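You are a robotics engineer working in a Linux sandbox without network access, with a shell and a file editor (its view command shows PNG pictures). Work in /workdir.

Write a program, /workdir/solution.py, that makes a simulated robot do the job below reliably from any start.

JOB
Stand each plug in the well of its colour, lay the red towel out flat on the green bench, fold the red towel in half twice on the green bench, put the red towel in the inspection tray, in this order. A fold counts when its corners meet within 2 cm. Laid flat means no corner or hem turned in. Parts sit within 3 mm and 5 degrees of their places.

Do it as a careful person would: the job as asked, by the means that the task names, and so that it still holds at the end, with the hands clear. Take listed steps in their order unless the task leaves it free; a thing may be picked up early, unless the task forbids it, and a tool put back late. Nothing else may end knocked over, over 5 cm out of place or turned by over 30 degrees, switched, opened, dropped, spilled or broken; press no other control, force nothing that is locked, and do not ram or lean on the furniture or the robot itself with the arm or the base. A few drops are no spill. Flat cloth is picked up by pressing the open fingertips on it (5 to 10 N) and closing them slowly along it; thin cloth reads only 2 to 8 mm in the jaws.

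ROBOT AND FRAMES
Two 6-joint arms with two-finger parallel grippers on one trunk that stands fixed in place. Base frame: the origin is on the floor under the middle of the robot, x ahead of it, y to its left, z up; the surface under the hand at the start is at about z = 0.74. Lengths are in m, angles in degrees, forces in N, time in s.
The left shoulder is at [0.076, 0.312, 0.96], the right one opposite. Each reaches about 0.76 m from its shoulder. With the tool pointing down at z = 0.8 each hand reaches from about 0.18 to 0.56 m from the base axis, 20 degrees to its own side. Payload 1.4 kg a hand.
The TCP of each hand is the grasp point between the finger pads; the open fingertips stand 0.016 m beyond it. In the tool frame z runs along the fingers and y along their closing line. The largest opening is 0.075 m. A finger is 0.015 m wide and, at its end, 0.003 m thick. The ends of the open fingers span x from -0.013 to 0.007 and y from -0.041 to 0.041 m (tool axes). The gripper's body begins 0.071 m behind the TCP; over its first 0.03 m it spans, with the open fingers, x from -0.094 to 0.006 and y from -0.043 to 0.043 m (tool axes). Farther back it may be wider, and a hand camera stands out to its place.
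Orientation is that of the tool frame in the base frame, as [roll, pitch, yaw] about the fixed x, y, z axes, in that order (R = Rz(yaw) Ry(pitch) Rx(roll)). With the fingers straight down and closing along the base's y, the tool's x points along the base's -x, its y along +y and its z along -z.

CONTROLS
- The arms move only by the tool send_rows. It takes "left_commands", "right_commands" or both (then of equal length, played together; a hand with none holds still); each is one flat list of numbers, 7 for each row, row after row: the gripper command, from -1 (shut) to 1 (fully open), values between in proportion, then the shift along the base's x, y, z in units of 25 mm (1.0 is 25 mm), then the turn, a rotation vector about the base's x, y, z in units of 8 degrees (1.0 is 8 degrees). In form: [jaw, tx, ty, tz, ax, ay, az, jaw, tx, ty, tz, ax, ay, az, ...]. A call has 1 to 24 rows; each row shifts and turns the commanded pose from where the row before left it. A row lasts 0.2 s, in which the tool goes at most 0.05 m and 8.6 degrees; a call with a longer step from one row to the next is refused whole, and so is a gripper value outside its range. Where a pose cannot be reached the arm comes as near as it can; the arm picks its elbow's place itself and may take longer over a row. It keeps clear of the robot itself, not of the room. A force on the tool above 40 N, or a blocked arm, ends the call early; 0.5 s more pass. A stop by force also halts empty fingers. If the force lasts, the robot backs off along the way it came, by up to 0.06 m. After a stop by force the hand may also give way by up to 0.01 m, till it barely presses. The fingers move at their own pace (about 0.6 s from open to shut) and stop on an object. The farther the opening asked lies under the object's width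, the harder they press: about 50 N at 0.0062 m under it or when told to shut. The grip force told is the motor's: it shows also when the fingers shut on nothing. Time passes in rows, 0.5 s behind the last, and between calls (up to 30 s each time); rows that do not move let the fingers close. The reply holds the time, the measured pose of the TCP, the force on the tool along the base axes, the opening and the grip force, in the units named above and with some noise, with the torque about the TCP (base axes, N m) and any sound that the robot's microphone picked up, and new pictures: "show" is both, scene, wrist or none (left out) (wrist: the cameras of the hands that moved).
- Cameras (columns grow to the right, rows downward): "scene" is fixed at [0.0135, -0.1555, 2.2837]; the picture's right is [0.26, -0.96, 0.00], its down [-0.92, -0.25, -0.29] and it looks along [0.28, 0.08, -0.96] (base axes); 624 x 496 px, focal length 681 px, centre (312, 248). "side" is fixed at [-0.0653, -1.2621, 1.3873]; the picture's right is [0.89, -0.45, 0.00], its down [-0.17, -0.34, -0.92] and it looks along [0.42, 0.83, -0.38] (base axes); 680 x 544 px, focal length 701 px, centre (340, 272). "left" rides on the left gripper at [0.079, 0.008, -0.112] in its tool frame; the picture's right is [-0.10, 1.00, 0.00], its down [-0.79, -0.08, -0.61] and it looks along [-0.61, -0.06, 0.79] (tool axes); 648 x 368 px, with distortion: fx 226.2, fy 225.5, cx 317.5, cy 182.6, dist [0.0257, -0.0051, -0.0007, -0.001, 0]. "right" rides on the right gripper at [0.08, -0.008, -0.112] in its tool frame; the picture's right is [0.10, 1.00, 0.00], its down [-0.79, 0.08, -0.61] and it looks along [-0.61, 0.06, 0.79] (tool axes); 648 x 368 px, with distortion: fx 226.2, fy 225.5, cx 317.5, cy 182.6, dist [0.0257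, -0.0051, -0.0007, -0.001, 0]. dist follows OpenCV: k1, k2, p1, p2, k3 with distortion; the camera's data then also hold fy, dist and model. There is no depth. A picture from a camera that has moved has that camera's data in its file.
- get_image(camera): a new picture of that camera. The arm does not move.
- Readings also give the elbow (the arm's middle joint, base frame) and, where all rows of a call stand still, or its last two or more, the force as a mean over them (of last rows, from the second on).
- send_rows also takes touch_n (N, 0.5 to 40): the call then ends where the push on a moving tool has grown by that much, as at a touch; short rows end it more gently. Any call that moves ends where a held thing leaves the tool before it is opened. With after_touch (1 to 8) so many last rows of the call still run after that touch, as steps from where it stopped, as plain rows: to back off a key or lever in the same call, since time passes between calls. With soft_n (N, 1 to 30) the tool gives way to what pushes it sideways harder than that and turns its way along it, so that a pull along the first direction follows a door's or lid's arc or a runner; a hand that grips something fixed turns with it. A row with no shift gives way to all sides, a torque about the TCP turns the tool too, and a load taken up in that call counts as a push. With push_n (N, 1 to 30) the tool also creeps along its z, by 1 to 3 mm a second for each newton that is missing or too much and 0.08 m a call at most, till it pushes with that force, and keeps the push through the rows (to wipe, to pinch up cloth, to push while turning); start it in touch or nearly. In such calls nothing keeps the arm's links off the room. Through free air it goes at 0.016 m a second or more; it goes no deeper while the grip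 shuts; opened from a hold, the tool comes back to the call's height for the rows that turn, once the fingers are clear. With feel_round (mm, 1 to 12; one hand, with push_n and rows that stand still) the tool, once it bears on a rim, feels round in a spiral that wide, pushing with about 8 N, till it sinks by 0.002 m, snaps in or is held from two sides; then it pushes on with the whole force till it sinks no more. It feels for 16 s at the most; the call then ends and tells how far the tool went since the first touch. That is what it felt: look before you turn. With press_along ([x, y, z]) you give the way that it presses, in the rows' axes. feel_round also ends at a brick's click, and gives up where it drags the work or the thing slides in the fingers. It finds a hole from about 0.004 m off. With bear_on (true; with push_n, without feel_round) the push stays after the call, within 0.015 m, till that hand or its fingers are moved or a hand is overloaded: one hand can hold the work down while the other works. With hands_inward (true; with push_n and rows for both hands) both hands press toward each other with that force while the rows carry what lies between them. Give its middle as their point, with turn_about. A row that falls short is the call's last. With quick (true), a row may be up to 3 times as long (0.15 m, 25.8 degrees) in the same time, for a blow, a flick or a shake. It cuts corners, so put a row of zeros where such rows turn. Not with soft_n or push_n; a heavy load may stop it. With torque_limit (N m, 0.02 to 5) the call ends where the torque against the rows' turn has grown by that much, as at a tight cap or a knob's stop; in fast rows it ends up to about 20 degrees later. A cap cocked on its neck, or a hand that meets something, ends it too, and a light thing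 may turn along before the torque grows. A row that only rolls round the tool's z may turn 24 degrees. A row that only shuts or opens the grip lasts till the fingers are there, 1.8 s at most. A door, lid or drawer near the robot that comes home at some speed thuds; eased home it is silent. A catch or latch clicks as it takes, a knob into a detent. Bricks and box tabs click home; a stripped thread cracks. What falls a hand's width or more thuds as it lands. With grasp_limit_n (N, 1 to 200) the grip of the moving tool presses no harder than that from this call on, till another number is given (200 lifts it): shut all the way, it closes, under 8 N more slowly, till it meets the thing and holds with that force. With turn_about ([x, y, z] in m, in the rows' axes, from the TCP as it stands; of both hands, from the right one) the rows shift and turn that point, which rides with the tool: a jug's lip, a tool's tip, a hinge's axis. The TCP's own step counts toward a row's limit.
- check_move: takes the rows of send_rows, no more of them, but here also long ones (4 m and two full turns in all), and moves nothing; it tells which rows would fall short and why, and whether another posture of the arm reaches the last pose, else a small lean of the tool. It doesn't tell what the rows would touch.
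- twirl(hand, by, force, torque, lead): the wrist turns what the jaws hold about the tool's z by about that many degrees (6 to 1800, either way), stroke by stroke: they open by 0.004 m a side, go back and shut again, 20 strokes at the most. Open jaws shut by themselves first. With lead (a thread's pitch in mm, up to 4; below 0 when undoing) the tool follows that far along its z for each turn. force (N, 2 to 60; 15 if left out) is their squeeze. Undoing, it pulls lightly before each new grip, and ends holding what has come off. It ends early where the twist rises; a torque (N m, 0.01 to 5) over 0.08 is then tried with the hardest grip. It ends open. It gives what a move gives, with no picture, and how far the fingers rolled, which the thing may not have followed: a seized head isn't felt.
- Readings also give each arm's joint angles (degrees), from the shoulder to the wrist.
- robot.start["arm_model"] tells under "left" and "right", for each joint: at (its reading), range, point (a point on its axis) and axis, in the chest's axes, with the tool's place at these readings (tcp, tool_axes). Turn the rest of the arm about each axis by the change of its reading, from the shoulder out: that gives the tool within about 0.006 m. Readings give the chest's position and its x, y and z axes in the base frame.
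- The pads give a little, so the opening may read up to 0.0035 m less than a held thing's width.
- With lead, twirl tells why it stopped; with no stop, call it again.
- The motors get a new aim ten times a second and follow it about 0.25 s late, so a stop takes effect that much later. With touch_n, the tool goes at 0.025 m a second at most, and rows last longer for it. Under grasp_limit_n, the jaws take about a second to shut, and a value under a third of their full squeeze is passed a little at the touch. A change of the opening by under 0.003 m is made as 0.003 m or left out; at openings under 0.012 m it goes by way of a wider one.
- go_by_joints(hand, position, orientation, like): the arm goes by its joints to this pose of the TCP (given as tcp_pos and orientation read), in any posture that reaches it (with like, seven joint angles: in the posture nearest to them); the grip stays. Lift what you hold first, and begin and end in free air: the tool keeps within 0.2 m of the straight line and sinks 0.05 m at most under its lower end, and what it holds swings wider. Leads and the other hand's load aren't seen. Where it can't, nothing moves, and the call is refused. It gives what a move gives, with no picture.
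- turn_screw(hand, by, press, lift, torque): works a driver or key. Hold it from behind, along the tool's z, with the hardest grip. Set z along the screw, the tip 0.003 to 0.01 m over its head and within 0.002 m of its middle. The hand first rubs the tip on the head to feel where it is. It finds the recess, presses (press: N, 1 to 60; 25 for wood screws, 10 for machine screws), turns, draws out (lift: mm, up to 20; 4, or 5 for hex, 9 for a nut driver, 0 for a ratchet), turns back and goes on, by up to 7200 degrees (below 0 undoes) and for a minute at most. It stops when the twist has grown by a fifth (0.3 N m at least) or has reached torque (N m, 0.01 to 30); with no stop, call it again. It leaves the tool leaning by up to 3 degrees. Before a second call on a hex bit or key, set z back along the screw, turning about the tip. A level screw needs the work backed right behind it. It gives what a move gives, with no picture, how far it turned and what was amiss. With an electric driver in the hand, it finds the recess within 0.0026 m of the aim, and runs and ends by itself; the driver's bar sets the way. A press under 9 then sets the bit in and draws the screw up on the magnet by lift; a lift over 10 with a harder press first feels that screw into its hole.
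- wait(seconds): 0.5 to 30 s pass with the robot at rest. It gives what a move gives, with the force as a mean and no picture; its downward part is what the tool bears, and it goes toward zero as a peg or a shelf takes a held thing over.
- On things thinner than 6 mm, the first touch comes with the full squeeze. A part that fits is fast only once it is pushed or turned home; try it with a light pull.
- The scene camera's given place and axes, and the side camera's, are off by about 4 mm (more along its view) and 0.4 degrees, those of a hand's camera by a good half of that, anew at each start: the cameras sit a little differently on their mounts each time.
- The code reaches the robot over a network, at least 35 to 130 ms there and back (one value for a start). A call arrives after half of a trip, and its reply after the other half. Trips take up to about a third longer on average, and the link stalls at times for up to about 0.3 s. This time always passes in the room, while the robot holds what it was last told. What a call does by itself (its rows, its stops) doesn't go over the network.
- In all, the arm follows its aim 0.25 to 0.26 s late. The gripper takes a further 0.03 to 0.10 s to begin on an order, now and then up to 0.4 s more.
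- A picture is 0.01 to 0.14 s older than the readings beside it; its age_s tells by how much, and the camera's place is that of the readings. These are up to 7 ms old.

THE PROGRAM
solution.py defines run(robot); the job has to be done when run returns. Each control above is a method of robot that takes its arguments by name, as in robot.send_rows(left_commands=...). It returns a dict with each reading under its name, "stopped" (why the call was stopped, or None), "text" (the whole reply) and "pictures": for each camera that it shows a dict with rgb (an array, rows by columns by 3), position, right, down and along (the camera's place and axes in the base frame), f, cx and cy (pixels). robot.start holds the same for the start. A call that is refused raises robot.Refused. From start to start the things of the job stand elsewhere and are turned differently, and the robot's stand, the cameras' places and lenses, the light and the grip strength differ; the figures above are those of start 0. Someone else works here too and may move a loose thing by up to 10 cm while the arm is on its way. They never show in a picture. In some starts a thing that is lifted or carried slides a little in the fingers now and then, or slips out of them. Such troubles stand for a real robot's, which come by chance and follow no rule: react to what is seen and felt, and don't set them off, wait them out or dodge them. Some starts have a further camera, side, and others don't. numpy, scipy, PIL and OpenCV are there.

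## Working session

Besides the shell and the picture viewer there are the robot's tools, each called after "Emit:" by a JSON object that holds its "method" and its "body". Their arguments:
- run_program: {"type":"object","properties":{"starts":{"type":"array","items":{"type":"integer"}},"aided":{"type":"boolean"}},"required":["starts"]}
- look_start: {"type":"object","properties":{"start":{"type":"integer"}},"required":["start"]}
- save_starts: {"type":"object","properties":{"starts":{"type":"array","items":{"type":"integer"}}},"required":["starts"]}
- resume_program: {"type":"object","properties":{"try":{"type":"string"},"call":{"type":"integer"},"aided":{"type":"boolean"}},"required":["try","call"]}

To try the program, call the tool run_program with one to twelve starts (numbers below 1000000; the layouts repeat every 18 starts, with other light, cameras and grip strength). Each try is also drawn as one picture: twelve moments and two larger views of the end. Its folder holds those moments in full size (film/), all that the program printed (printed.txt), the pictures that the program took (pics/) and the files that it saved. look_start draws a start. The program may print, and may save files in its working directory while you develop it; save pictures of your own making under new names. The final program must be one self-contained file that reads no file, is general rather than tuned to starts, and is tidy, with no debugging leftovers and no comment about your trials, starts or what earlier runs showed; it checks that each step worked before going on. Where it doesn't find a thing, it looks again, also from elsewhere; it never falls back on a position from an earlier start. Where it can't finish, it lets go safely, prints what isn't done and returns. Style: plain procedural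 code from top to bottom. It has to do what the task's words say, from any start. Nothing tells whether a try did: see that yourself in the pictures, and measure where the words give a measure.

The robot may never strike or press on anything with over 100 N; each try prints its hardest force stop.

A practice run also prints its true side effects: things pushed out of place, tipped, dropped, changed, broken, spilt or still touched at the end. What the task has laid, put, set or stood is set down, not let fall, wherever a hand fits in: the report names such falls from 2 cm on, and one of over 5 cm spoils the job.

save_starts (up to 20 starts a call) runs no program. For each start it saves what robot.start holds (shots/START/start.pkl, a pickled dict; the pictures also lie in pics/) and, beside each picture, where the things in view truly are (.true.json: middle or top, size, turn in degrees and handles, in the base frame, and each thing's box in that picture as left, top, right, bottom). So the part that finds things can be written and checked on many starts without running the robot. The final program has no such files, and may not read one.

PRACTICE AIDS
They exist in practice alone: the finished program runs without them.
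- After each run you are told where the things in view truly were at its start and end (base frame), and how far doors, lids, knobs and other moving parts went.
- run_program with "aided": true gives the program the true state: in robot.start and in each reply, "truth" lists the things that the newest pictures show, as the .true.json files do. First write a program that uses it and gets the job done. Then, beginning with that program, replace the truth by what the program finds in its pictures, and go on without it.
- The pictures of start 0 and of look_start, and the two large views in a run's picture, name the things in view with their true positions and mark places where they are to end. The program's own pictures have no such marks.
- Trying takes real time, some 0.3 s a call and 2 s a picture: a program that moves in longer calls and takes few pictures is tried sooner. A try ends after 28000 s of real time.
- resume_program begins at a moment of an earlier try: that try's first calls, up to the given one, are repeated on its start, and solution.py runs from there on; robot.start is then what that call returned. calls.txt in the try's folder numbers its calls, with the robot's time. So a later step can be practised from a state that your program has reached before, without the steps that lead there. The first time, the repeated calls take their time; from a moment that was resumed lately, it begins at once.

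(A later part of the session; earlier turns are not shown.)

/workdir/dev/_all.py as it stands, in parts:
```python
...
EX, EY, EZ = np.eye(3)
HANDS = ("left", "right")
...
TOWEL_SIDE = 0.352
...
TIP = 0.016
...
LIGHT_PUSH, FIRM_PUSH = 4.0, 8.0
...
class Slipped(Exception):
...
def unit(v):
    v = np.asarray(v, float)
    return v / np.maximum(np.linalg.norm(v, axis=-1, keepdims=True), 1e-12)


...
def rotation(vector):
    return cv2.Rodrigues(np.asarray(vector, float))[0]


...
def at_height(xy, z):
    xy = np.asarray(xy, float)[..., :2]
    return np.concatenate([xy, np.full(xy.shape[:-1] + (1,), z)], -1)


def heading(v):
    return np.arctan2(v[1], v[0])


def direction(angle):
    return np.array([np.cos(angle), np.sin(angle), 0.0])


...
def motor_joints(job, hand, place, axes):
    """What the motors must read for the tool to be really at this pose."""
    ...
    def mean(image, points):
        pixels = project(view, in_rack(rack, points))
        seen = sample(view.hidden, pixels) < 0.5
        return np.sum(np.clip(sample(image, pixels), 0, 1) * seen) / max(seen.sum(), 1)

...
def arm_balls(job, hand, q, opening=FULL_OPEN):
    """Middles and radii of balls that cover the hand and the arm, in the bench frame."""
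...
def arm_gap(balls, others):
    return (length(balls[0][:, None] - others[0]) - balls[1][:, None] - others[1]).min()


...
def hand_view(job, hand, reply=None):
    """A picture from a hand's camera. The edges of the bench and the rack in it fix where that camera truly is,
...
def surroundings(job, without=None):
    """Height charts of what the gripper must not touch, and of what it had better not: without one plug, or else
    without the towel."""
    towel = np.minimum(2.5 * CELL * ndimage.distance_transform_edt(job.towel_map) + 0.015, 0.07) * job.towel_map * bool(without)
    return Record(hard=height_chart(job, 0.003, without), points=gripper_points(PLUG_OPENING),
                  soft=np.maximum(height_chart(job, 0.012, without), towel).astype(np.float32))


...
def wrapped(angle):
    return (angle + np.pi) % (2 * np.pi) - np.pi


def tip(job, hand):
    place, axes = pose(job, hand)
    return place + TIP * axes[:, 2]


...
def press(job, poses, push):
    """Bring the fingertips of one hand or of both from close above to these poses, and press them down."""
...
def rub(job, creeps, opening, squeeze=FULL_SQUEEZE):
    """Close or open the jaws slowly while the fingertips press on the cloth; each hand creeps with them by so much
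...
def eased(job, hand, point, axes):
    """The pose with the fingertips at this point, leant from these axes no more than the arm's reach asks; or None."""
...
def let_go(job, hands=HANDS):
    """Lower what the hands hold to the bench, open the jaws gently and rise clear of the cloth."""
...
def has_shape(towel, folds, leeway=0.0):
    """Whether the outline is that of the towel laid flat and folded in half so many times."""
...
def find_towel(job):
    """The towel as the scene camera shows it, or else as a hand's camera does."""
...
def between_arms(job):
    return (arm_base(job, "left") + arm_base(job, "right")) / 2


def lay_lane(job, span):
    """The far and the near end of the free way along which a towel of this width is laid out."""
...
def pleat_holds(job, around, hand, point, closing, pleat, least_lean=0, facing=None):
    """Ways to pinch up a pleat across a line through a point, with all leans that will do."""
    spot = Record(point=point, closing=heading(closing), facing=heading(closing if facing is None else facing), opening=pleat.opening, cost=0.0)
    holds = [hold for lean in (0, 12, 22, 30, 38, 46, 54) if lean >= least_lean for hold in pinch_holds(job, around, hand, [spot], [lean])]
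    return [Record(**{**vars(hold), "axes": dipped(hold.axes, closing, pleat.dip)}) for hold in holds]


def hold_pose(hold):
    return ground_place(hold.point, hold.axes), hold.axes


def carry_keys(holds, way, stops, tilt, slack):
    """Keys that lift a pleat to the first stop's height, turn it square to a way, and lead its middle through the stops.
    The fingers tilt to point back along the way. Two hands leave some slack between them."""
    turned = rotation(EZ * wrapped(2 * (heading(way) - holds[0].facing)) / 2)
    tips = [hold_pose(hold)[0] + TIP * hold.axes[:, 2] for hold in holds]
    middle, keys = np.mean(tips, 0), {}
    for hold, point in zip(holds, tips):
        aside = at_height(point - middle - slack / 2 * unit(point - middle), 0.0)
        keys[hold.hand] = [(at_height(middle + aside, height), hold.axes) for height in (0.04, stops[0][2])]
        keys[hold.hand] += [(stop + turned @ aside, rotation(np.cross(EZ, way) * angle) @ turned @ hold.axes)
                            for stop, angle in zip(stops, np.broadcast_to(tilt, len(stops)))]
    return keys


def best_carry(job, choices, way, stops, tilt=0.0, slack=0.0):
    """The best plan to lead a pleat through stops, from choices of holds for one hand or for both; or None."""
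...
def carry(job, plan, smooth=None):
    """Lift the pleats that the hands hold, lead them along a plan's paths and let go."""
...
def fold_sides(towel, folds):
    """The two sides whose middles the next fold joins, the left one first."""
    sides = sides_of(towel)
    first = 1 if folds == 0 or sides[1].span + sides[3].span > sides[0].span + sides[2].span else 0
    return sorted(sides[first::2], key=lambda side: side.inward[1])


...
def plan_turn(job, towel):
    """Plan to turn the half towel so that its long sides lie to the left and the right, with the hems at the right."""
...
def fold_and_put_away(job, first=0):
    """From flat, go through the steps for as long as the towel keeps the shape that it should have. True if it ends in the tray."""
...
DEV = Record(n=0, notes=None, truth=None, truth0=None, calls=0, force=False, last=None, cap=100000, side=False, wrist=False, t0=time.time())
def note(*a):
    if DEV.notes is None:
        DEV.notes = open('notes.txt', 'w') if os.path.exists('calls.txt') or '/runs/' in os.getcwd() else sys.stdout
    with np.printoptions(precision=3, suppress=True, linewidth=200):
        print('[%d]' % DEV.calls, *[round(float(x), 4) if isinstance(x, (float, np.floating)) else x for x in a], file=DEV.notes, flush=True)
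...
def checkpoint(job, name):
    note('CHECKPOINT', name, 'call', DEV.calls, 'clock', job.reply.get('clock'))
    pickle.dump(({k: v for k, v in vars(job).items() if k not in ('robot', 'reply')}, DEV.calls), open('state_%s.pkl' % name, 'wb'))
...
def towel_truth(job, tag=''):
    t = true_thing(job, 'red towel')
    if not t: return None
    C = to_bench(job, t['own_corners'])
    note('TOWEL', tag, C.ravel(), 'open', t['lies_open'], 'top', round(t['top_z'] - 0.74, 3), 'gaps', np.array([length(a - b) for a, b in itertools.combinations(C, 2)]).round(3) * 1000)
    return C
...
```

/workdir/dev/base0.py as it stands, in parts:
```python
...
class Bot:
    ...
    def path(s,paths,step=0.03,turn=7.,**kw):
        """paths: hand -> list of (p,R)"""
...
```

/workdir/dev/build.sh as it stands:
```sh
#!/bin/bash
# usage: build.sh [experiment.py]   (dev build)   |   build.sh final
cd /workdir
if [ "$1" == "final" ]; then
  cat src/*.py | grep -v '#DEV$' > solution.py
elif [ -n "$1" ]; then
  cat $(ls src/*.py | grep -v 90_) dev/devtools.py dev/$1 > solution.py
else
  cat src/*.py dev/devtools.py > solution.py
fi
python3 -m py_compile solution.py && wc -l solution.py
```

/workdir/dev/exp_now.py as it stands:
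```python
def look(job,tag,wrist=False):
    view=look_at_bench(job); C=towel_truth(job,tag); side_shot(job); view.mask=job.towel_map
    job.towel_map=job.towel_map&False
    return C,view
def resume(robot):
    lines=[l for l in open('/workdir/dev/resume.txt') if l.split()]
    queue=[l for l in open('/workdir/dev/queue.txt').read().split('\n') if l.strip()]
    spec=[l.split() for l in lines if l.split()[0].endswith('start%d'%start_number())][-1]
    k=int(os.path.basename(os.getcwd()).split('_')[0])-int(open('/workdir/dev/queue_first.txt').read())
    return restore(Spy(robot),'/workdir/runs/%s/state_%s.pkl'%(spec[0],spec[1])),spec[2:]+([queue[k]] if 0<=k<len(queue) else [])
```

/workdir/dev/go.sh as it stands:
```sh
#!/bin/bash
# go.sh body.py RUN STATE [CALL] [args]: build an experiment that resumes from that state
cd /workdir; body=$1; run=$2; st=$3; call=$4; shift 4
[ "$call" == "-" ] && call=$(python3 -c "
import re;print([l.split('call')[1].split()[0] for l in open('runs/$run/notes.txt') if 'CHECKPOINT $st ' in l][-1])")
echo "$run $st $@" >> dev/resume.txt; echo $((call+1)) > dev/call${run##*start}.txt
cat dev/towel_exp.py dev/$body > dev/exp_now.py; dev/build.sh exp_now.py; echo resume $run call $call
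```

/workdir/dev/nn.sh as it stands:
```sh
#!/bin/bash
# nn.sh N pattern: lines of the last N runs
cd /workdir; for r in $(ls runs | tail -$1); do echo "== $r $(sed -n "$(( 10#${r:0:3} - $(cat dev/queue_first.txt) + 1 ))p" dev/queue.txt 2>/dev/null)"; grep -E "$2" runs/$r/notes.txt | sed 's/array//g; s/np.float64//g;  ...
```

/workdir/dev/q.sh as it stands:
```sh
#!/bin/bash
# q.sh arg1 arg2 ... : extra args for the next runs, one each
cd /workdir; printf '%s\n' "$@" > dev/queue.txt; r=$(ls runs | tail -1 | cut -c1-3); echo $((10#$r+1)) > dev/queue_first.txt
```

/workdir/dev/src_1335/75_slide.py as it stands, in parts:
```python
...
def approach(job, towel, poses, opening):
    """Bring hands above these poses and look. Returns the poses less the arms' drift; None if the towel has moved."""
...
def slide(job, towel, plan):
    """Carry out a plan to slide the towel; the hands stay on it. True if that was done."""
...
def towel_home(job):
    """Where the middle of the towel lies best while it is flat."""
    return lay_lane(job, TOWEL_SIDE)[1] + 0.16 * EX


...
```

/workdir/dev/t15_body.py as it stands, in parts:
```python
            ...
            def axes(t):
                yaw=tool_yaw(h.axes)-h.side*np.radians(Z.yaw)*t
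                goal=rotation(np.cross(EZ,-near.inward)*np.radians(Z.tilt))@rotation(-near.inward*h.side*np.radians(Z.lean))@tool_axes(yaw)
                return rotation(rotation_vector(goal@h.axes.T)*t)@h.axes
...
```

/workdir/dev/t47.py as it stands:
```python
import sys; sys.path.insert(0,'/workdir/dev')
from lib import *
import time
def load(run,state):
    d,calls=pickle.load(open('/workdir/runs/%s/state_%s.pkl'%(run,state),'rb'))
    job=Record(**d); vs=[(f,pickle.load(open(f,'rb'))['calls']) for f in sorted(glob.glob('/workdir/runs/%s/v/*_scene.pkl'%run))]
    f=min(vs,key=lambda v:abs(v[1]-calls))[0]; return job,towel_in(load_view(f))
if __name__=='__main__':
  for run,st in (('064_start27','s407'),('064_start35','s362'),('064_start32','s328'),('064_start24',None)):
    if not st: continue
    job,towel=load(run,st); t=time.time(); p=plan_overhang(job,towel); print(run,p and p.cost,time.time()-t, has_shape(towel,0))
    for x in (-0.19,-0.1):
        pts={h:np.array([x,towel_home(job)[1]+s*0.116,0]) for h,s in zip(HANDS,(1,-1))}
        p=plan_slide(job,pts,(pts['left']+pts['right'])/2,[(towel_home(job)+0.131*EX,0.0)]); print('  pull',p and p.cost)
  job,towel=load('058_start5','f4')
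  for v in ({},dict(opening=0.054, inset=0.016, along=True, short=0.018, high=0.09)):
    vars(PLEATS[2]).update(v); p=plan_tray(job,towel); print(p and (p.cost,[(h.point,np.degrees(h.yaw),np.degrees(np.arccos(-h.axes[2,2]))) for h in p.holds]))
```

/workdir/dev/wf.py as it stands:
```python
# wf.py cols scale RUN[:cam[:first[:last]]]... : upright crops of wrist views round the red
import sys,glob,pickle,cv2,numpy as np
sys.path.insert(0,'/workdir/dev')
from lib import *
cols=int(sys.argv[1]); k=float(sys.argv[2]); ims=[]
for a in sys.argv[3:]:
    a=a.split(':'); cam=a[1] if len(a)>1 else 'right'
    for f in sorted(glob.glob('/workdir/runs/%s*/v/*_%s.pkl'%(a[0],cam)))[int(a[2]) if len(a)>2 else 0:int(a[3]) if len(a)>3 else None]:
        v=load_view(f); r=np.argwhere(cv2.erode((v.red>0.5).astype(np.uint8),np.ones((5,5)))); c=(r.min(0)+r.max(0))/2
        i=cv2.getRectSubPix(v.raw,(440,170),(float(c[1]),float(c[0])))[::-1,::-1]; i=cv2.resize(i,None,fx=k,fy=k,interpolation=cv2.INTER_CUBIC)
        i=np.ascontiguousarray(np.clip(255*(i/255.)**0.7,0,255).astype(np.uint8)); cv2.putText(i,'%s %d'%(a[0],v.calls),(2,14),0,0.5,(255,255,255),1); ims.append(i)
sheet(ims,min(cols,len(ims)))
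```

Emit:
{"method": "resume_program", "body": {"try": "082_start41", "call": 234, "aided": true}}

```text
start 41: the program crashed; ended at 427 s after 0 calls; force stops 0; side effects: kt white on the floor; kt yellow on the floor; kt orange on the floor; kt green on the floor; kt blue on the floor; kt black on the floor; picture: runs/101_start41/film.png
truly, at the start (base frame, m): white setting plug middle [0.359, 0.187, 0.768], turned -33.0 degrees; yellow setting plug middle [0.316, 0.2, 0.768], turned -112.0 degrees; orange setting plug middle [0.542, 0.149, 0.768], turned 27.0 degrees; green setting plug middle [0.463, 0.13, 0.768], turned -95.0 degrees; blue setting plug middle [0.477, 0.247, 0.768], turned -91.0 degrees; black setting plug middle [0.356, 0.131, 0.768], turned -125.0 degrees; red towel middle [0.462, -0.087, 0.76], its own corners [[0.484, -0.096, 0.741], [0.523, -0.2, 0.755], [0.392, -0.033, 0.741], [0.467, 0.024, 0.741]], 21% lying open; green bench top [0.598, -0.18, 0.74], turned -90.0 degrees; inspection tray top [0.497, -0.47, 0.744], turned -90.0 degrees; inspection tray middle [0.458, -0.47, 0.752], turned -90.0 degrees
truly, at the end (base frame, m): yellow setting plug middle [0.302, 0.302, 0.01], turned 57.0 degrees; blue setting plug middle [0.218, 1.214, 0.013], turned -37.0 degrees; red towel middle [0.453, -0.007, 0.742], its own corners [[0.629, -0.087, 0.741], [0.627, -0.092, 0.741], [0.275, -0.092, 0.741], [0.28, -0.094, 0.741]], 50% lying open; green bench top [0.598, -0.18, 0.74], turned -90.0 degrees; inspection tray top [0.497, -0.47, 0.744], turned -90.0 degrees; inspection tray middle [0.458, -0.47, 0.752], turned -90.0 degrees
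Traceback (most recent call last):
KeyError: 'run'
```

```bash
cd /workdir; dev/nn.sh 1 "TOWEL|pinched|  at" | cut -c1-400; python3 dev/wf.py 2 2 101:right:1 101:left:1
```

```text
== 101_start41 Z.inset=0.010;Z.slack=0;Z.shift=-0.001;Z.watch=(0.03,0.07,0.12,0.19)
          ~~~~~~~~~~~~~~~~~~~~~~~~~~~~~^^^^^^^
KeyError: 'run'grep: runs/101_start41/notes.txt: No such file or directory
Traceback (most recent call last):
  File "/workdir/dev/wf.py", line 12, in <module>
    sheet(ims,min(cols,len(ims)))
    ~~~~~^^^^^^^^^^^^^^^^^^^^^^^^
  File "/workdir/dev/lib.py", line 10, in sheet
    h=max(i.shape[0] for i in ims); w=max(i.shape[1] for i in ims); rows=-(-len(ims)//cols)
ValueError: max() iterable argument is empty
```

View /workdir/dev/a.png

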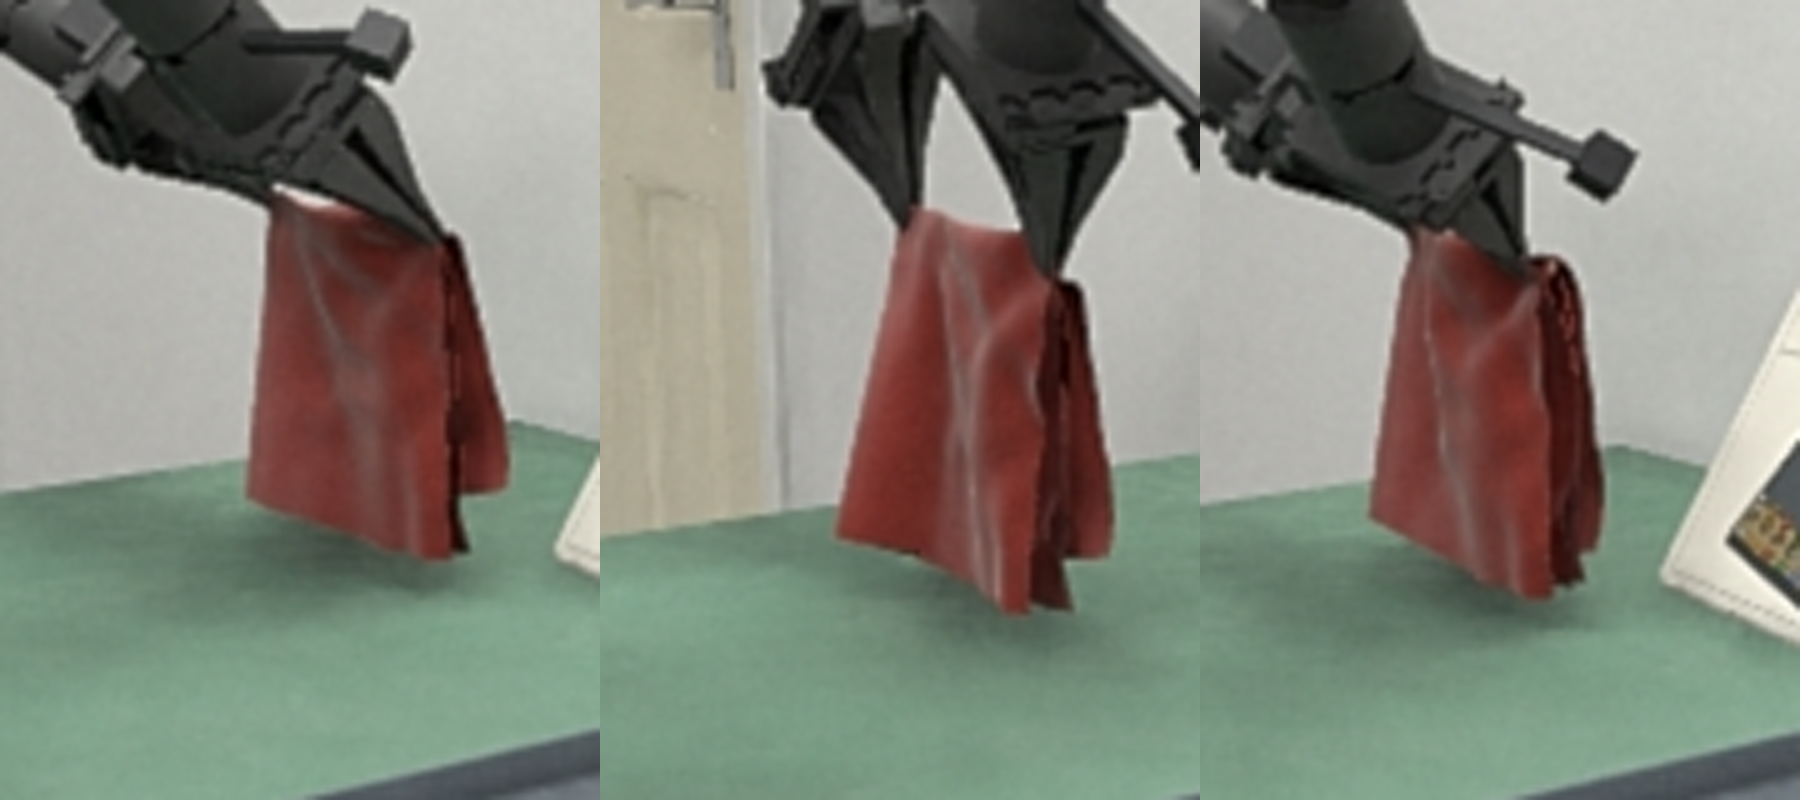

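```bash
cd /workdir; dev/go.sh t23_body.py 082_start41 h 234 ""; dev/q.sh "Z.inset=0.010;Z.slack=0;Z.shift=-0.001;Z.watch=(0.03,0.07,0.12,0.19)"; grep -c "^def run" solution.py
```

```text
2592 solution.py
resume 082_start41 call 234
1
```

Emit:
{"method": "resume_program", "body": {"try": "082_start41", "call": 234, "aided": true}}

```text
start 41: the program ran to its end; ended at 474 s after 34 calls; force stops 0; side effects: kt white on the floor; kt yellow on the floor; kt orange on the floor; kt green on the floor; kt blue on the floor; kt black on the floor; picture: runs/102_start41/film.png
truly, at the start (base frame, m): white setting plug middle [0.359, 0.187, 0.768], turned -33.0 degrees; yellow setting plug middle [0.316, 0.2, 0.768], turned -112.0 degrees; orange setting plug middle [0.542, 0.149, 0.768], turned 27.0 degrees; green setting plug middle [0.463, 0.13, 0.768], turned -95.0 degrees; blue setting plug middle [0.477, 0.247, 0.768], turned -91.0 degrees; black setting plug middle [0.356, 0.131, 0.768], turned -125.0 degrees; red towel middle [0.462, -0.087, 0.76], its own corners [[0.484, -0.096, 0.741], [0.523, -0.2, 0.755], [0.392, -0.033, 0.741], [0.467, 0.024, 0.741]], 21% lying open; green bench top [0.598, -0.18, 0.74], turned -90.0 degrees; inspection tray top [0.497, -0.47, 0.744], turned -90.0 degrees; inspection tray middle [0.458, -0.47, 0.752], turned -90.0 degrees
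truly, at the end (base frame, m): yellow setting plug middle [0.302, 0.302, 0.01], turned 57.0 degrees; blue setting plug middle [0.218, 1.214, 0.013], turned -37.0 degrees; red towel middle [0.449, 0.007, 0.843], its own corners [[0.469, -0.046, 0.741], [0.452, -0.093, 0.782], [0.431, -0.076, 0.762], [0.395, -0.018, 0.741]], 10% lying open; green bench top [0.598, -0.18, 0.74], turned -90.0 degrees; inspection tray top [0.497, -0.47, 0.744], turned -90.0 degrees; inspection leaflet middle [0.795, -0.274, 0.873], turned -98.0 degrees; inspection tray middle [0.458, -0.47, 0.752], turned -90.0 degrees
```

```bash
cd /workdir; dev/nn.sh 1 "TOWEL|pinched|  at" | cut -c1-400; python3 dev/wf.py 2 2 102:right:1 102:left:1
```

```text
== 102_start41 Z.inset=0.010;Z.slack=0;Z.shift=-0.001;Z.watch=(0.03,0.07,0.12,0.19)
[236] TOWEL look [ .031 .093 .001 .029 .088 .001 -.323 .088 .001 -.318 .086 .001] open 0.5 top 0.01 gaps [ 5. 354. 349. 352. 347. 5.]
[250] pinched left [-.146 .249 .018] F [-2.6, 2.0, 8.0] w .0037 26.7 [-.146 .245 .002]
[257] pinched right [-.143 .102 .018] F [0.7, -2.5, 9.4] w .0087 36.7 [-.143 .112 .006]
[258] TOWEL pinch [ .015 .103 .002 .004 .097 .002 -.298 .086 .001 -.294 .085 .001] open 0.44 top .039 gaps [ 13. 313. 310. 302. 298. 4.]
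[258] at [(([-.148, .245, .025]), .0037), (([-.143, .112, .006]), .0087)]
[260] TOWEL up [ .016 .102 .002 -.002 .093 .001 -.307 .091 .001 -.303 .089 .001] open 0.44 top .042 gaps [ 20. 323. 319. 305. 301. 4.]
[260] at [(([-.148, .244, .029]), .0034), (([-.147, .106, 0.02 ]), .0084)]
[262] TOWEL up [-.007 .097 .002 -.027 .087 .001 -0.29 .096 .001 -.286 .094 .001] open 0.39 top .083 gaps [ 22. 283. 279. 263. 259. 4.]
[262] at [(([-.149, .243, .069]), .0034), (([-.148, .103, .069]), .0084)]
[264] TOWEL up [-.065 .089 .001 -.084 .081 .001 -.234 .091 .001 -.228 0.09 .001] open 0.26 top .135 gaps [ 21. 169. 163. 150. 144. 6.]
[264] at [(([-.148, .243, .121]), .0034), (([-.147, .103, 0.12 ]), .0084)]
[266] TOWEL up [-.129 .134 .001 -.143 .087 .042 -.169 .103 .023 -.203 .162 .001] open 0.1 top .206 gaps [ 64. 55. 79. 36. 104. 72.]
[266] at [(([-.148, .243, .191]), .0034), (([-.147, .104, .189]), .0084)]
```

View /workdir/dev/a.png

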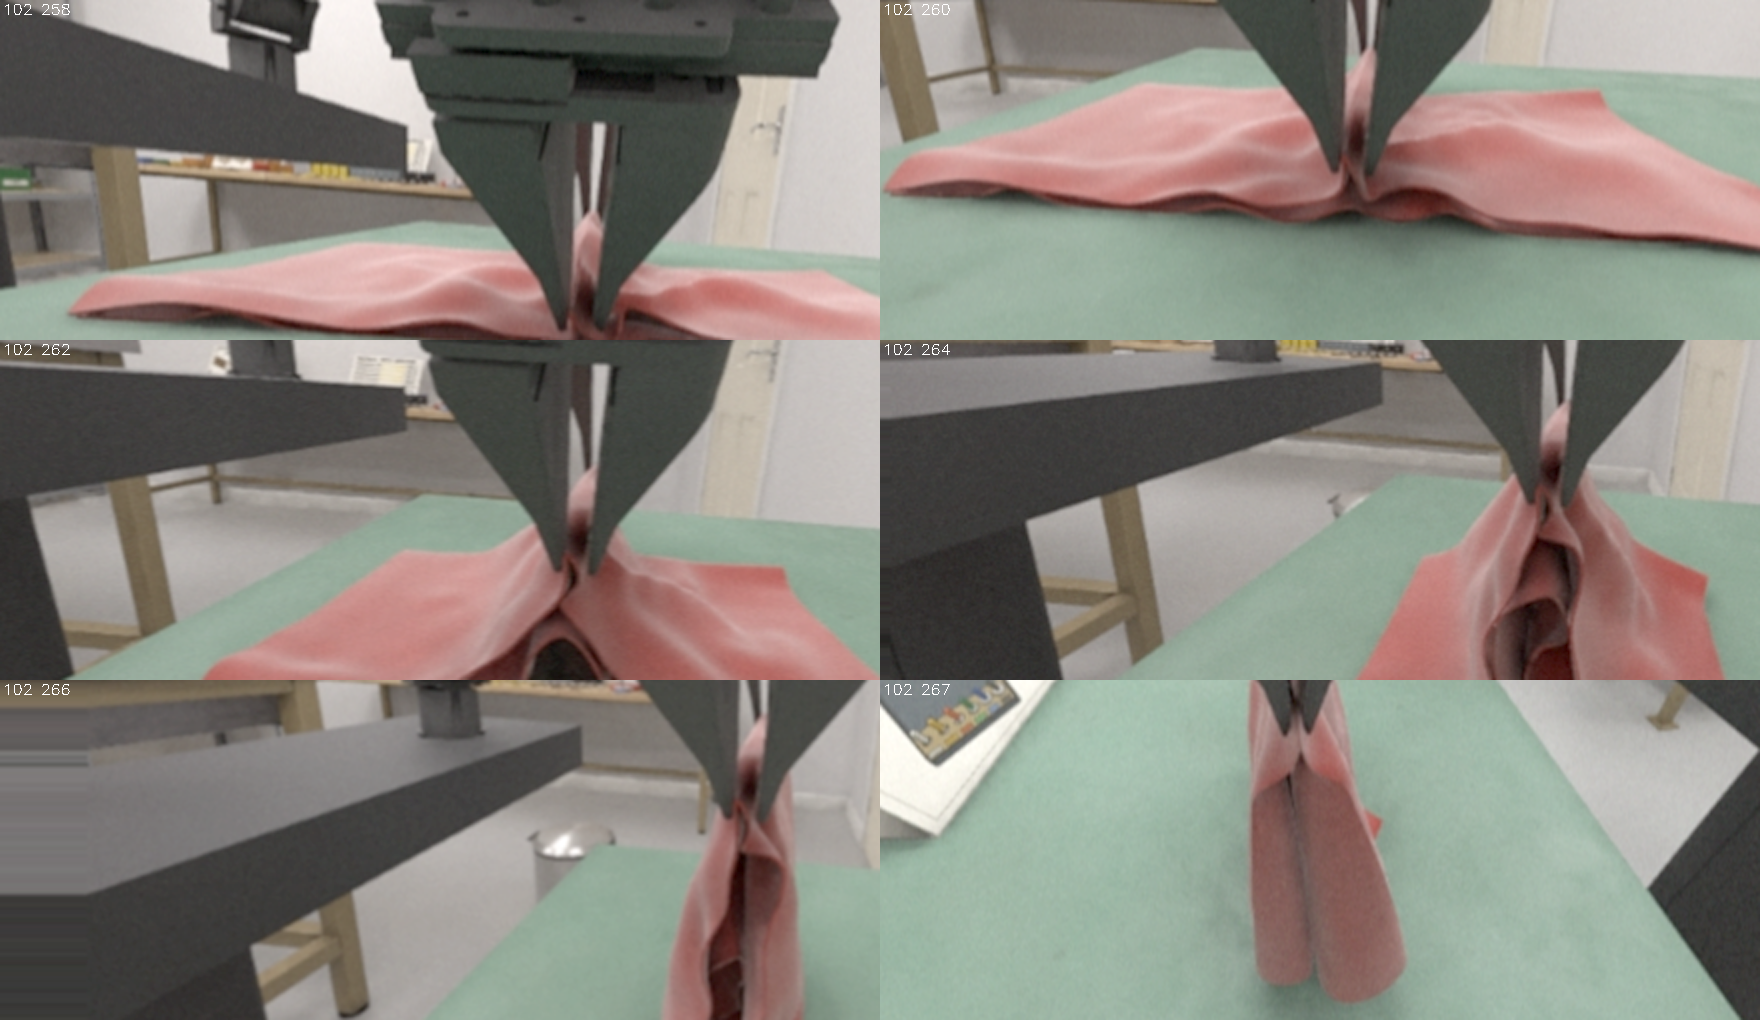

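```bash
cd /workdir; cat > dev/t24_body.py <<'E'
Z=Record(opening=0.040, inset=0.008, fopening=0.040, finset=0.010, squeeze=200, turn=False, tray=False, shift=0.0, push=FIRM_PUSH, slack=0.004, run=0.30, tilts=(0,0,20,46,55), knee=0.135, depth=0.178, dip=0.08, creep=0.5, watch=True, lean=12)
def plan_sweep(job,towel):
    around, sides = surroundings(job), fold_sides(towel, 1)
    ahead = unit(np.cross(sides[0].tip - sides[1].tip, EZ))
    across = unit(sides[0].tip - sides[1].tip)
    lists=[]
    for hand,side,inward,opening,inset in zip(HANDS,sides,(-across,across),(Z.fopening,Z.opening),(Z.finset,Z.inset)):
        holds=pleat_holds(job,around,hand,side.tip+inset*inward+Z.shift*ahead,inward,Record(opening=opening,dip=Z.dip),0,ahead)
        lists.append([h for h in holds if -h.axes[2,2]>np.cos(np.radians(Z.lean+7))])
    choices=list(itertools.product(*lists))
    end = np.array([max(between_arms(job)[0] + 0.255, -0.29), towel_home(job)[1], 0.0])
    depth, run = Z.depth, min(lay_lane(job, TOWEL_SIDE)[0][0] - end[0], Z.run)
    ways = ([at_height(end + to_go * EX, height) for to_go, height in
             ((run - less, depth + 0.02), (run - less, depth + 0.001), (Z.knee, depth - 0.018), (0.035, 0.022), (0.0, 0.012))] for less in (0.0, 0.04, 0.08))
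    plan=next(filter(None, (best_carry(job, choices, -EX, stops, np.radians(Z.tilts), Z.slack+Z.creep*(Z.opening+Z.fopening)) for stops in ways)), None)
    note("PLAN", plan and (plan.cost, [(h.point, round(np.degrees(wrapped(h.yaw))), round(np.degrees(np.arccos(min(1, -h.axes[2, 2]))))) for h in plan.holds], [(p[0]+TIP*p[1][:,2],round(np.degrees(np.arcsin(p[1][0,2])))) for p in plan.paths['right'][8::4]]))
    return plan
plan_ridge=plan_sweep
def shot(job,tag,hand='right'):
    hand_view(job,hand); towel_truth(job,tag); note('  at',[(tip(job,h),job.reply[h+'_grip_width']) for h in HANDS])
def sweep_fold(job,towel):
    plan=plan_sweep(job,towel)
    poses=approach(job,towel,plan.starts,Z.opening)
    press(job,poses,Z.push); rub(job,{h.hand:Z.creep*direction(h.closing) for h in plan.holds},0.0,Z.squeeze); shot(job,'pinch')
    carry(job,plan)
def run(robot):
    job,args=resume(robot)
    DEV.force=True
    for a in args:
        if "=" in a: exec(a,globals())
    note('Z',vars(Z))
    if Z.turn: towel=find_towel(job); slide(job,towel,plan_turn(job,towel)); let_go(job)
    towel=find_towel(job); has_shape(towel,1); sweep_fold(job,towel)
    if Z.tray: let_go(job); towel=find_towel(job); has_shape(towel,2); checkpoint(job,'q')
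    else: shot(job,'end')
    if Z.tray: note('RESULT',fold_and_put_away(job,4))
E
dev/go.sh t24_body.py 082_start41 h 234 ""; cat dev/t65.py; python3 dev/t65.py "Z.dip=0.08" | cut -c1-600; sed -n 1,80p src/75_slide.py
```

```text
2587 solution.py
resume 082_start41 call 234
import sys; sys.path.insert(0,'/workdir/dev')
from t47 import *
import _all
src=open('/workdir/dev/t23_body.py').read()
for a in sys.argv[1:]:
    exec(src[:src.index('def run')],vars(_all)); exec(a,vars(_all))
    job,towel=load('082_start41','h'); job.towel_map=job.towel_map&False; _all.plan_ridge(job,towel)
[0] PLAN (np.float64(7.219902773494882), [(array([-0.144,  0.25 ,  0.   ]), -90, 30), (array([-0.145,  0.105,  0.   ]), 90, 30)], [(array([-0.121,  0.112,  0.19 ]), 5), (array([-0.028,  0.111,  0.19 ]), 24), (array([0.043, 0.11 , 0.161]), 39), (array([-0.063,  0.11 ,  0.15 ]), 38), (array([-0.159,  0.11 ,  0.122]), 38), (array([-0.226,  0.11 ,  0.042]), 36)])


# ---------------------------------------------------------------- sliding the towel along the bench

def approach(job, towel, poses, opening):
    """Bring hands above these poses and look. Returns the poses less the arms' drift; None if the towel has moved."""
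    middle, found = np.mean([place for place, _ in poses.values()], 0), {}
    for hand, (place, axes) in poses.items():
        job.arms[hand].opening = opening
        apart = unit(place - middle) * max(0.11 - length(place - middle), 0)
        travel(job, hand, place + apart + 0.06 * EZ, axes, beside=bool(found), rest=1)
        view = hand_view(job, hand)
        if not shows_towel(view, towel):
            return None
        found[hand] = place - at_height(drift(job, hand, view), 0.0), axes
    return found


def on_floor(place, axes, floor=0.0):
    """This pose, raised or lowered until the lowest part of the sliding fingertips is at the floor's height."""
    lowest = min(axes[2] @ [x, side * SLIDE_OPENING / 2, TIP] for x in (-0.010, 0.006) for side in (-1, 1))
    return at_height(place, floor - lowest), axes


def plan_slide(job, points, anchor, stops, stretch=0.0):
    """Plan for hands to press on points of the towel and slide it, so that an anchor on it goes through stops;
    each is a place and the turn since the start. The hands may also draw apart. None if that cannot be done."""
    stops = np.array([np.r_[place[:2], turn] for place, turn in [(anchor, 0.0)] + stops])
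    steps = np.vstack([stops[:1]] + [np.linspace(a, b, 2 + int(abs(b[2] - a[2]) / 0.25))[1:] for a, b in zip(stops, stops[1:])])
    choices = {hand: [] for hand in points}
    for hand, yaw in itertools.product(points, np.radians([0, 30, -30, 60, -60, 90, -90])):
        offset = at_height(points[hand] - anchor, 0.0)
        keys = [(at_height(step, 0.004) + rotation(EZ * step[2]) @ (offset + apart * unit(offset)), tool_axes(yaw + step[2]))
                for step, apart in zip(steps, np.linspace(0, stretch / 2, len(steps)))]
        poses = list(itertools.takewhile(bool, (eased(job, hand, *key) for key in keys)))
        leans = np.arccos(np.minimum([-axes[2, 2] for _, axes in poses], 1))
        if len(poses) == len(keys) and leans.max() < 0.9:
            choices[hand].append(Record(cost=abs(yaw) + 3 * leans.mean() + 3 * np.ptp(leans), keys=keys, start=poses[0]))
    for ways in sorted(itertools.product(*choices.values()), key=lambda ways: sum(way.cost for way in ways))[:8]:
        starts = {hand: way.start for hand, way in zip(points, ways)}
        paths = tip_paths(job, {hand: way.keys for hand, way in zip(points, ways)}, starts)
        if paths:
            return Record(cost=sum(way.cost for way in ways), starts=starts, paths=paths)
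    return None


def glide(job, plan, poses):
    """Lead hands that were pressed down at these poses along the paths of a plan."""
    floors = {hand: pose(job, hand)[0][2] - poses[hand][0][2] for hand in poses}
    note("slide", plan.cost, floors)  #DEV
    done = move(job, {hand: [on_floor(*step, floors[hand]) for step in plan.paths[hand]] for hand in poses},
                speed=0.06, push_n=LIGHT_PUSH, press_along=[0, 0, -1])
    [state(job, hand, "slid") for hand in poses]  #DEV
    return done


def slide(job, towel, plan):
    """Carry out a plan to slide the towel; the hands stay on it. True if that was done."""
    poses = plan and approach(job, towel, {hand: on_floor(*start) for hand, start in plan.starts.items()}, SLIDE_OPENING)
    if not poses:
        return False
    press(job, poses, LIGHT_PUSH)
    return glide(job, plan, poses)


def towel_home(job):
    """Where the middle of the towel lies best while it is flat."""
    return lay_lane(job, TOWEL_SIDE)[1] + 0.16 * EX


def plan_comb(job, towel):
    """Plans to draw the towel's near side over the edge of the bench, and to pull it home by its far side."""
    near, _, far, _ = sides_of(towel)
    over = np.clip(TOWEL_SIDE + 0.015 - length(far.tip - near.tip), 0.05, 0.075)
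    lane, square = lay_lane(job, TOWEL_SIDE)[1], -heading(near.inward)
    middle = near.tip + (lane[0] + BENCH_HALF[0] + over) * near.inward
    aside = np.cross(EZ, near.inward) * (near.span / 2 - 0.06)
    end = np.array([lane[0], np.clip(near.tip[1], lane[1] - 0.04, lane[1] + 0.04), 0.0])
    out = plan_slide(job, {"left": middle + aside, "right": middle - aside}, middle, [(end + 0.06 * EX, square), (end, square)])
    middle = end + rotation(EZ * square) @ (far.tip + 0.045 * far.inward - middle)
```

```bash
cd /workdir; sed -i 's/t23_body/t24_body/' dev/t65.py; python3 dev/t65.py "Z.dip=0.08" "Z.opening=0.056;Z.inset=0.014" | cut -c1-600; dev/q.sh "Z.dip=0.08" "Z.opening=0.054;Z.inset=0.013;Z.fopening=0.054;Z.finset=0.013"
```

```text
[0] PLAN None
[0] PLAN None
```

```bash
cd /workdir; cat > dev/t66.py <<'E'
import sys; sys.path.insert(0,'/workdir/dev')
from t47 import *
import _all
from _all import *
job,towel=load('082_start41','h'); job.towel_map=job.towel_map&False
around, sides = surroundings(job), fold_sides(towel, 1)
ahead = unit(np.cross(sides[0].tip - sides[1].tip, EZ)); across = unit(sides[0].tip - sides[1].tip)
print(sides[0].tip,sides[1].tip)
L=[]
for hand,side,inward in zip(HANDS,sides,(-across,across)):
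    holds=pleat_holds(job,around,hand,side.tip+0.008*inward,inward,Record(opening=0.04,dip=0.08),0,ahead)
    print(hand,[(round(h.cost,1),round(np.degrees(wrapped(h.yaw))), round(np.degrees(np.arccos(min(1, -h.axes[2, 2]))))) for h in holds]); L.append(holds)
for a,b in itertools.product(*L):
    balls=[arm_balls(job,h.hand,motor_joints(job,h.hand,*hold_pose(h)),h.opening) for h in (a,b)]
    print([(round(np.degrees(wrapped(h.yaw))), round(np.degrees(np.arccos(min(1, -h.axes[2, 2]))))) for h in (a,b)],round(arm_gap(*balls),3))
E
python3 dev/t66.py | head -60; grep -n "def arm_balls" -B32 -A28 src/20_arm.py
```

```text
[-0.146  0.263  0.   ] [-0.145  0.089  0.   ]
left [(np.float64(0.2), 0, 5), (np.float64(0.7), 0, 13), (np.float64(1.8), 0, 22), (np.float64(3.2), 0, 30), (np.float64(4.9), 0, 38), (np.float64(7.1), 0, 46)]
right [(np.float64(0.2), 0, 5), (np.float64(0.6), 0, 13), (np.float64(1.8), 0, 22), (np.float64(3.2), 0, 30), (np.float64(4.9), 0, 38), (np.float64(7.1), 0, 46)]
[(0, 5), (0, 5)] 0.059
[(0, 5), (0, 13)] 0.061
[(0, 5), (0, 22)] 0.063
[(0, 5), (0, 30)] 0.064
[(0, 5), (0, 38)] 0.066
[(0, 5), (0, 46)] 0.068
[(0, 13), (0, 5)] 0.06
[(0, 13), (0, 13)] 0.06
[(0, 13), (0, 22)] 0.062
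[(0, 13), (0, 30)] 0.064
[(0, 13), (0, 38)] 0.065
[(0, 13), (0, 46)] 0.068
[(0, 22), (0, 5)] 0.063
[(0, 22), (0, 13)] 0.061
[(0, 22), (0, 22)] 0.06
[(0, 22), (0, 30)] 0.062
[(0, 22), (0, 38)] 0.064
[(0, 22), (0, 46)] 0.065
[(0, 30), (0, 5)] 0.063
[(0, 30), (0, 13)] 0.063
[(0, 30), (0, 22)] 0.061
[(0, 30), (0, 30)] 0.059
[(0, 30), (0, 38)] 0.061
[(0, 30), (0, 46)] 0.064
[(0, 38), (0, 5)] 0.064
[(0, 38), (0, 13)] 0.064
[(0, 38), (0, 22)] 0.062
[(0, 38), (0, 30)] 0.06
[(0, 38), (0, 38)] 0.058
[(0, 38), (0, 46)] 0.061
[(0, 46), (0, 5)] 0.065
[(0, 46), (0, 13)] 0.065
[(0, 46), (0, 22)] 0.064
[(0, 46), (0, 30)] 0.062
[(0, 46), (0, 38)] 0.06
[(0, 46), (0, 46)] 0.058
```

```bash
cd /workdir; cat >> dev/t66.py <<'E'
print('----')
holds=(L[0][0],L[1][0])
end = np.array([max(between_arms(job)[0] + 0.255, -0.29), towel_home(job)[1], 0.0]); depth=0.178; run=0.3
stops=[at_height(end + to_go * EX, height) for to_go, height in ((run, depth + 0.02), (run, depth + 0.001), (0.135, depth - 0.018), (0.035, 0.022), (0.0, 0.012))]
keys=carry_keys(holds,-EX,stops,np.radians((0,0,20,46,55)),0.044)
for k in zip(keys['left'],keys['right']):
    ps=[eased(job,h,*kk) for h,kk in zip(HANDS,k)]
    print([kk[0].round(3) for kk in k],[p and p[1][:,2].round(2) for p in ps], all(ps) and round(arm_gap(*(arm_balls(job,h,motor_joints(job,h,*p),0.01) for h,p in zip(HANDS,ps))),3))
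E
python3 dev/t66.py | sed -n '/----/,$p'; grep -n "def arm_balls" -B40 -A22 src/*.py | cut -d- -f3- | cut -c1-200
```

```text
----
[array([-0.148,  0.233,  0.04 ]), array([-0.147,  0.119,  0.04 ])] [array([ 0.  , -0.08, -1.  ]), array([-0.  ,  0.08, -1.  ])] 0.015
[array([-0.148,  0.233,  0.198]), array([-0.147,  0.119,  0.198])] [array([ 0.17, -0.19, -0.97]), array([ 0.17,  0.19, -0.97])] 0.041
[array([0.023, 0.232, 0.198]), array([0.023, 0.118, 0.198])] [array([ 0.63, -0.35, -0.69]), array([ 0.58,  0.33, -0.74])] 0.079
[array([0.023, 0.232, 0.179]), array([0.023, 0.118, 0.179])] [array([ 0.58, -0.33, -0.74]), array([ 0.58,  0.33, -0.74])] 0.078
[array([-0.142,  0.232,  0.16 ]), array([-0.142,  0.118,  0.16 ])] [array([ 0.34, -0.08, -0.94]), array([ 0.34,  0.08, -0.94])] 0.014
[array([-0.242,  0.232,  0.022]), array([-0.242,  0.118,  0.022])] [array([ 0.72, -0.08, -0.69]), array([ 0.68,  0.05, -0.73])] -0.013
[array([-0.277,  0.232,  0.012]), array([-0.277,  0.118,  0.012])] [array([ 0.32, -0.08, -0.94]), array([ 0.26,  0.08, -0.96])] -0.008


# ---------------------------------------------------------------- moving

def finger_corners(opening, side):
    """Corners of a hull round one finger, in the tool frame."""
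    levels = ((TIP, -0.010, 0.003), (-0.064, -0.094, 0.027))
    return np.array([[x, side * (opening / 2 + y), z] for z, back, thick in levels
                     for x in (back, 0.006) for y in (0.0, thick)])


src/40_motion.py:12:def arm_balls(job, hand, q, opening=FULL_OPEN):
    """Middles and radii of balls that cover the hand and the arm, in the bench frame."""
    place, axes, (shoulder, elbow, wrist, cuff) = chain(hand, q)
    half = opening / 2
    tool = np.array([[-0.002, side * (half + 0.002), 0.008, 0.009] for side in (-1, 1)]
                    + [[-0.018, side * (half + 0.006), -0.022, 0.022] for side in (-1, 1)]
                    + [[x, side * (half + 0.010), -0.056, 0.020] for side in (-1, 1) for x in (-0.008, -0.044, -0.078)]
                    + [[-0.044, 0, -0.085, 0.056], [-0.044, 0, -0.140, 0.036], [0.030, 0, -0.125, 0.020],
                       [0.085, 0, -0.117, 0.028]])
    motor = cuff + 0.055 * unit(np.cross(cuff - wrist, np.cross(EZ, direction(q[0]))))
    links = [motor, cuff, (cuff + wrist) / 2, *np.linspace(wrist, elbow, 6), *np.linspace(elbow, shoulder, 5)[1:]]
    middles = np.vstack([place + tool[:, :3] @ axes.T, links])
    return (middles - job.origin) @ job.frame, np.r_[tool[:, 3], 0.04, 0.045, 0.06, [0.045] * 5, 0.06, [0.045] * 4]


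def arm_mask(job, view, hand):
    """The pixels of a view that an arm may cover."""
    mask = np.zeros(view.light.shape, np.uint8)
    for middle, radius in zip(*arm_balls(job, hand, read_joints(job, hand), job.reply[hand + "_grip_width"])):
        depth = (middle - view.place) @ view.axes[:, 2]
        if depth > 0.4 * length(middle - view.place):
            size = view.focal[0] * (1.15 * radius + 0.015) * length(middle - view.place) / depth ** 2
            cv2.circle(mask, tuple(np.round(project(view, middle)).astype(int).tolist()), int(size), 1, -1)
```

```bash
cd /workdir; python3 - <<'E'
s=open('dev/t24_body.py').read()
s=s.replace("watch=True, lean=12)","watch=True, lean=12, splay=16)")
s=s.replace("def plan_sweep(",'''def carry_keys(holds, way, stops, tilt, slack):
    turned = rotation(EZ * wrapped(2 * (heading(way) - holds[0].facing)) / 2)
    tips = [hold_pose(hold)[0] + TIP * hold.axes[:, 2] for hold in holds]
    middle, keys = np.mean(tips, 0), {}
    for hold, point in zip(holds, tips):
        aside = at_height(point - middle - slack / 2 * unit(point - middle), 0.0)
        axes = rotation(np.cross(EZ, unit(aside)) * np.radians(Z.splay)) @ hold.axes
        keys[hold.hand] = [(at_height(middle + aside, 0.04), hold.axes), (at_height(middle + aside, stops[0][2]), axes)]
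        keys[hold.hand] += [(stop + turned @ aside, rotation(np.cross(EZ, way) * angle) @ turned @ axes)
                            for stop, angle in zip(stops, np.broadcast_to(tilt, len(stops)))]
    return keys
def plan_sweep(''',1)
s=s.replace("round(np.degrees(np.arcsin(p[1][0,2]))))","np.degrees(np.arcsin(p[1][:2,2])).round())")
open('dev/t24_body.py','w').write(s)
E
python3 dev/t65.py "Z.splay=16" "Z.splay=25" "Z.splay=25;Z.opening=0.054;Z.inset=0.013;Z.fopening=0.054;Z.finset=0.013" | sed 's/array//g' | cut -c1-700
```

```text
[0] PLAN (np.float64(12.329614901985796), [(([-0.146,  0.253,  0.   ]), 0, 5), (([-0.145,  0.097,  0.   ]), 0, 5)], [(([-0.119,  0.119,  0.198]), ([ 8., 25.])), (([-0.005,  0.119,  0.198]), ([25., 33.])), (([-0.032,  0.119,  0.173]), ([25., 30.])), (([-0.142,  0.119,  0.16 ]), ([19., 21.])), (([-0.178,  0.119,  0.11 ]), ([27., 19.])), (([-0.215,  0.119,  0.06 ]), ([36., 20.])), (([-0.248,  0.119,  0.02 ]), ([38., 21.])), (([-0.271,  0.119,  0.014]), ([19., 21.]))])
[0] PLAN (np.float64(12.329614901985796), [(([-0.146,  0.253,  0.   ]), 0, 5), (([-0.145,  0.097,  0.   ]), 0, 5)], [(([-0.119,  0.119,  0.198]), ([ 4., 32.])), (([-0.005,  0.119,  0.198]), ([20., 40.])), (([-0.024,  0.119,  0.174]), ([22., 39.])), (([-0.119,  0.119,  0.163]), ([18., 31.])), (([-0.167,  0.119,  0.126]), ([23., 29.])), (([-0.2  ,  0.119,  0.079]), ([30., 29.])), (([-0.234,  0.119,  0.034]), ([37., 29.])), (([-0.263,  0.119,  0.016]), ([25., 30.]))])
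[0] PLAN None
```

```bash
cd /workdir; B="Z.splay=28;Z.opening=0.052;Z.inset=0.013;Z.fopening=0.036;Z.finset=0.006"; python3 dev/t65.py "$B" | sed 's/array//g' | cut -c1-200;  dev/go.sh t24_body.py 082_start41 h 234 ""; dev/q.sh "Z.splay=20" "$B"
```

```text
[0] PLAN (np.float64(12.330250466883294), [(([-0.146,  0.257,  0.   ]), 0, 5), (([-0.145,  0.102,  0.   ]), 0, 5)], [(([-0.119,  0.125,  0.198]), ([ 4., 35.])), (([-0.005,  0.123,  0.198]), ([19., 43.
2598 solution.py
resume 082_start41 call 234
```

Emit:
{"method": "resume_program", "body": {"try": "082_start41", "call": 234, "aided": true}}

```text
start 41: the program ran to its end; ended at 471 s after 26 calls; force stops 0; side effects: kt white on the floor; kt yellow on the floor; kt orange on the floor; kt green on the floor; kt blue on the floor; kt black on the floor; picture: runs/103_start41/film.png
truly, at the start (base frame, m): white setting plug middle [0.359, 0.187, 0.768], turned -33.0 degrees; yellow setting plug middle [0.316, 0.2, 0.768], turned -112.0 degrees; orange setting plug middle [0.542, 0.149, 0.768], turned 27.0 degrees; green setting plug middle [0.463, 0.13, 0.768], turned -95.0 degrees; blue setting plug middle [0.477, 0.247, 0.768], turned -91.0 degrees; black setting plug middle [0.356, 0.131, 0.768], turned -125.0 degrees; red towel middle [0.462, -0.087, 0.76], its own corners [[0.484, -0.096, 0.741], [0.523, -0.2, 0.755], [0.392, -0.033, 0.741], [0.467, 0.024, 0.741]], 21% lying open; green bench top [0.598, -0.18, 0.74], turned -90.0 degrees; inspection tray top [0.497, -0.47, 0.744], turned -90.0 degrees; inspection tray middle [0.458, -0.47, 0.752], turned -90.0 degrees
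truly, at the end (base frame, m): yellow setting plug middle [0.302, 0.302, 0.01], turned 57.0 degrees; blue setting plug middle [0.218, 1.214, 0.013], turned -37.0 degrees; red towel middle [0.377, -0.005, 0.754], its own corners [[0.467, -0.06, 0.744], [0.451, -0.089, 0.75], [0.413, -0.089, 0.751], [0.473, -0.053, 0.741]], 21% lying open; green bench top [0.598, -0.18, 0.74], turned -90.0 degrees; inspection tray top [0.497, -0.47, 0.744], turned -90.0 degrees; inspection tray middle [0.458, -0.47, 0.752], turned -90.0 degrees
```

Emit:
{"method": "resume_program", "body": {"try": "082_start41", "call": 234, "aided": true}}

```text
start 41: the program ran to its end; ended at 474 s after 26 calls; force stops 0; side effects: kt white on the floor; kt yellow on the floor; kt orange on the floor; kt green on the floor; kt blue on the floor; kt black on the floor; picture: runs/104_start41/film.png
truly, at the start (base frame, m): white setting plug middle [0.359, 0.187, 0.768], turned -33.0 degrees; yellow setting plug middle [0.316, 0.2, 0.768], turned -112.0 degrees; orange setting plug middle [0.542, 0.149, 0.768], turned 27.0 degrees; green setting plug middle [0.463, 0.13, 0.768], turned -95.0 degrees; blue setting plug middle [0.477, 0.247, 0.768], turned -91.0 degrees; black setting plug middle [0.356, 0.131, 0.768], turned -125.0 degrees; red towel middle [0.462, -0.087, 0.76], its own corners [[0.484, -0.096, 0.741], [0.523, -0.2, 0.755], [0.392, -0.033, 0.741], [0.467, 0.024, 0.741]], 21% lying open; green bench top [0.598, -0.18, 0.74], turned -90.0 degrees; inspection tray top [0.497, -0.47, 0.744], turned -90.0 degrees; inspection tray middle [0.458, -0.47, 0.752], turned -90.0 degrees
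truly, at the end (base frame, m): yellow setting plug middle [0.302, 0.302, 0.01], turned 57.0 degrees; blue setting plug middle [0.218, 1.214, 0.013], turned -37.0 degrees; red towel middle [0.359, -0.014, 0.752], its own corners [[0.426, -0.084, 0.741], [0.453, -0.097, 0.741], [0.374, -0.11, 0.75], [0.401, -0.067, 0.749]], 25% lying open; green bench top [0.598, -0.18, 0.74], turned -90.0 degrees; inspection tray top [0.497, -0.47, 0.744], turned -90.0 degrees; inspection tray middle [0.458, -0.47, 0.752], turned -90.0 degrees
```

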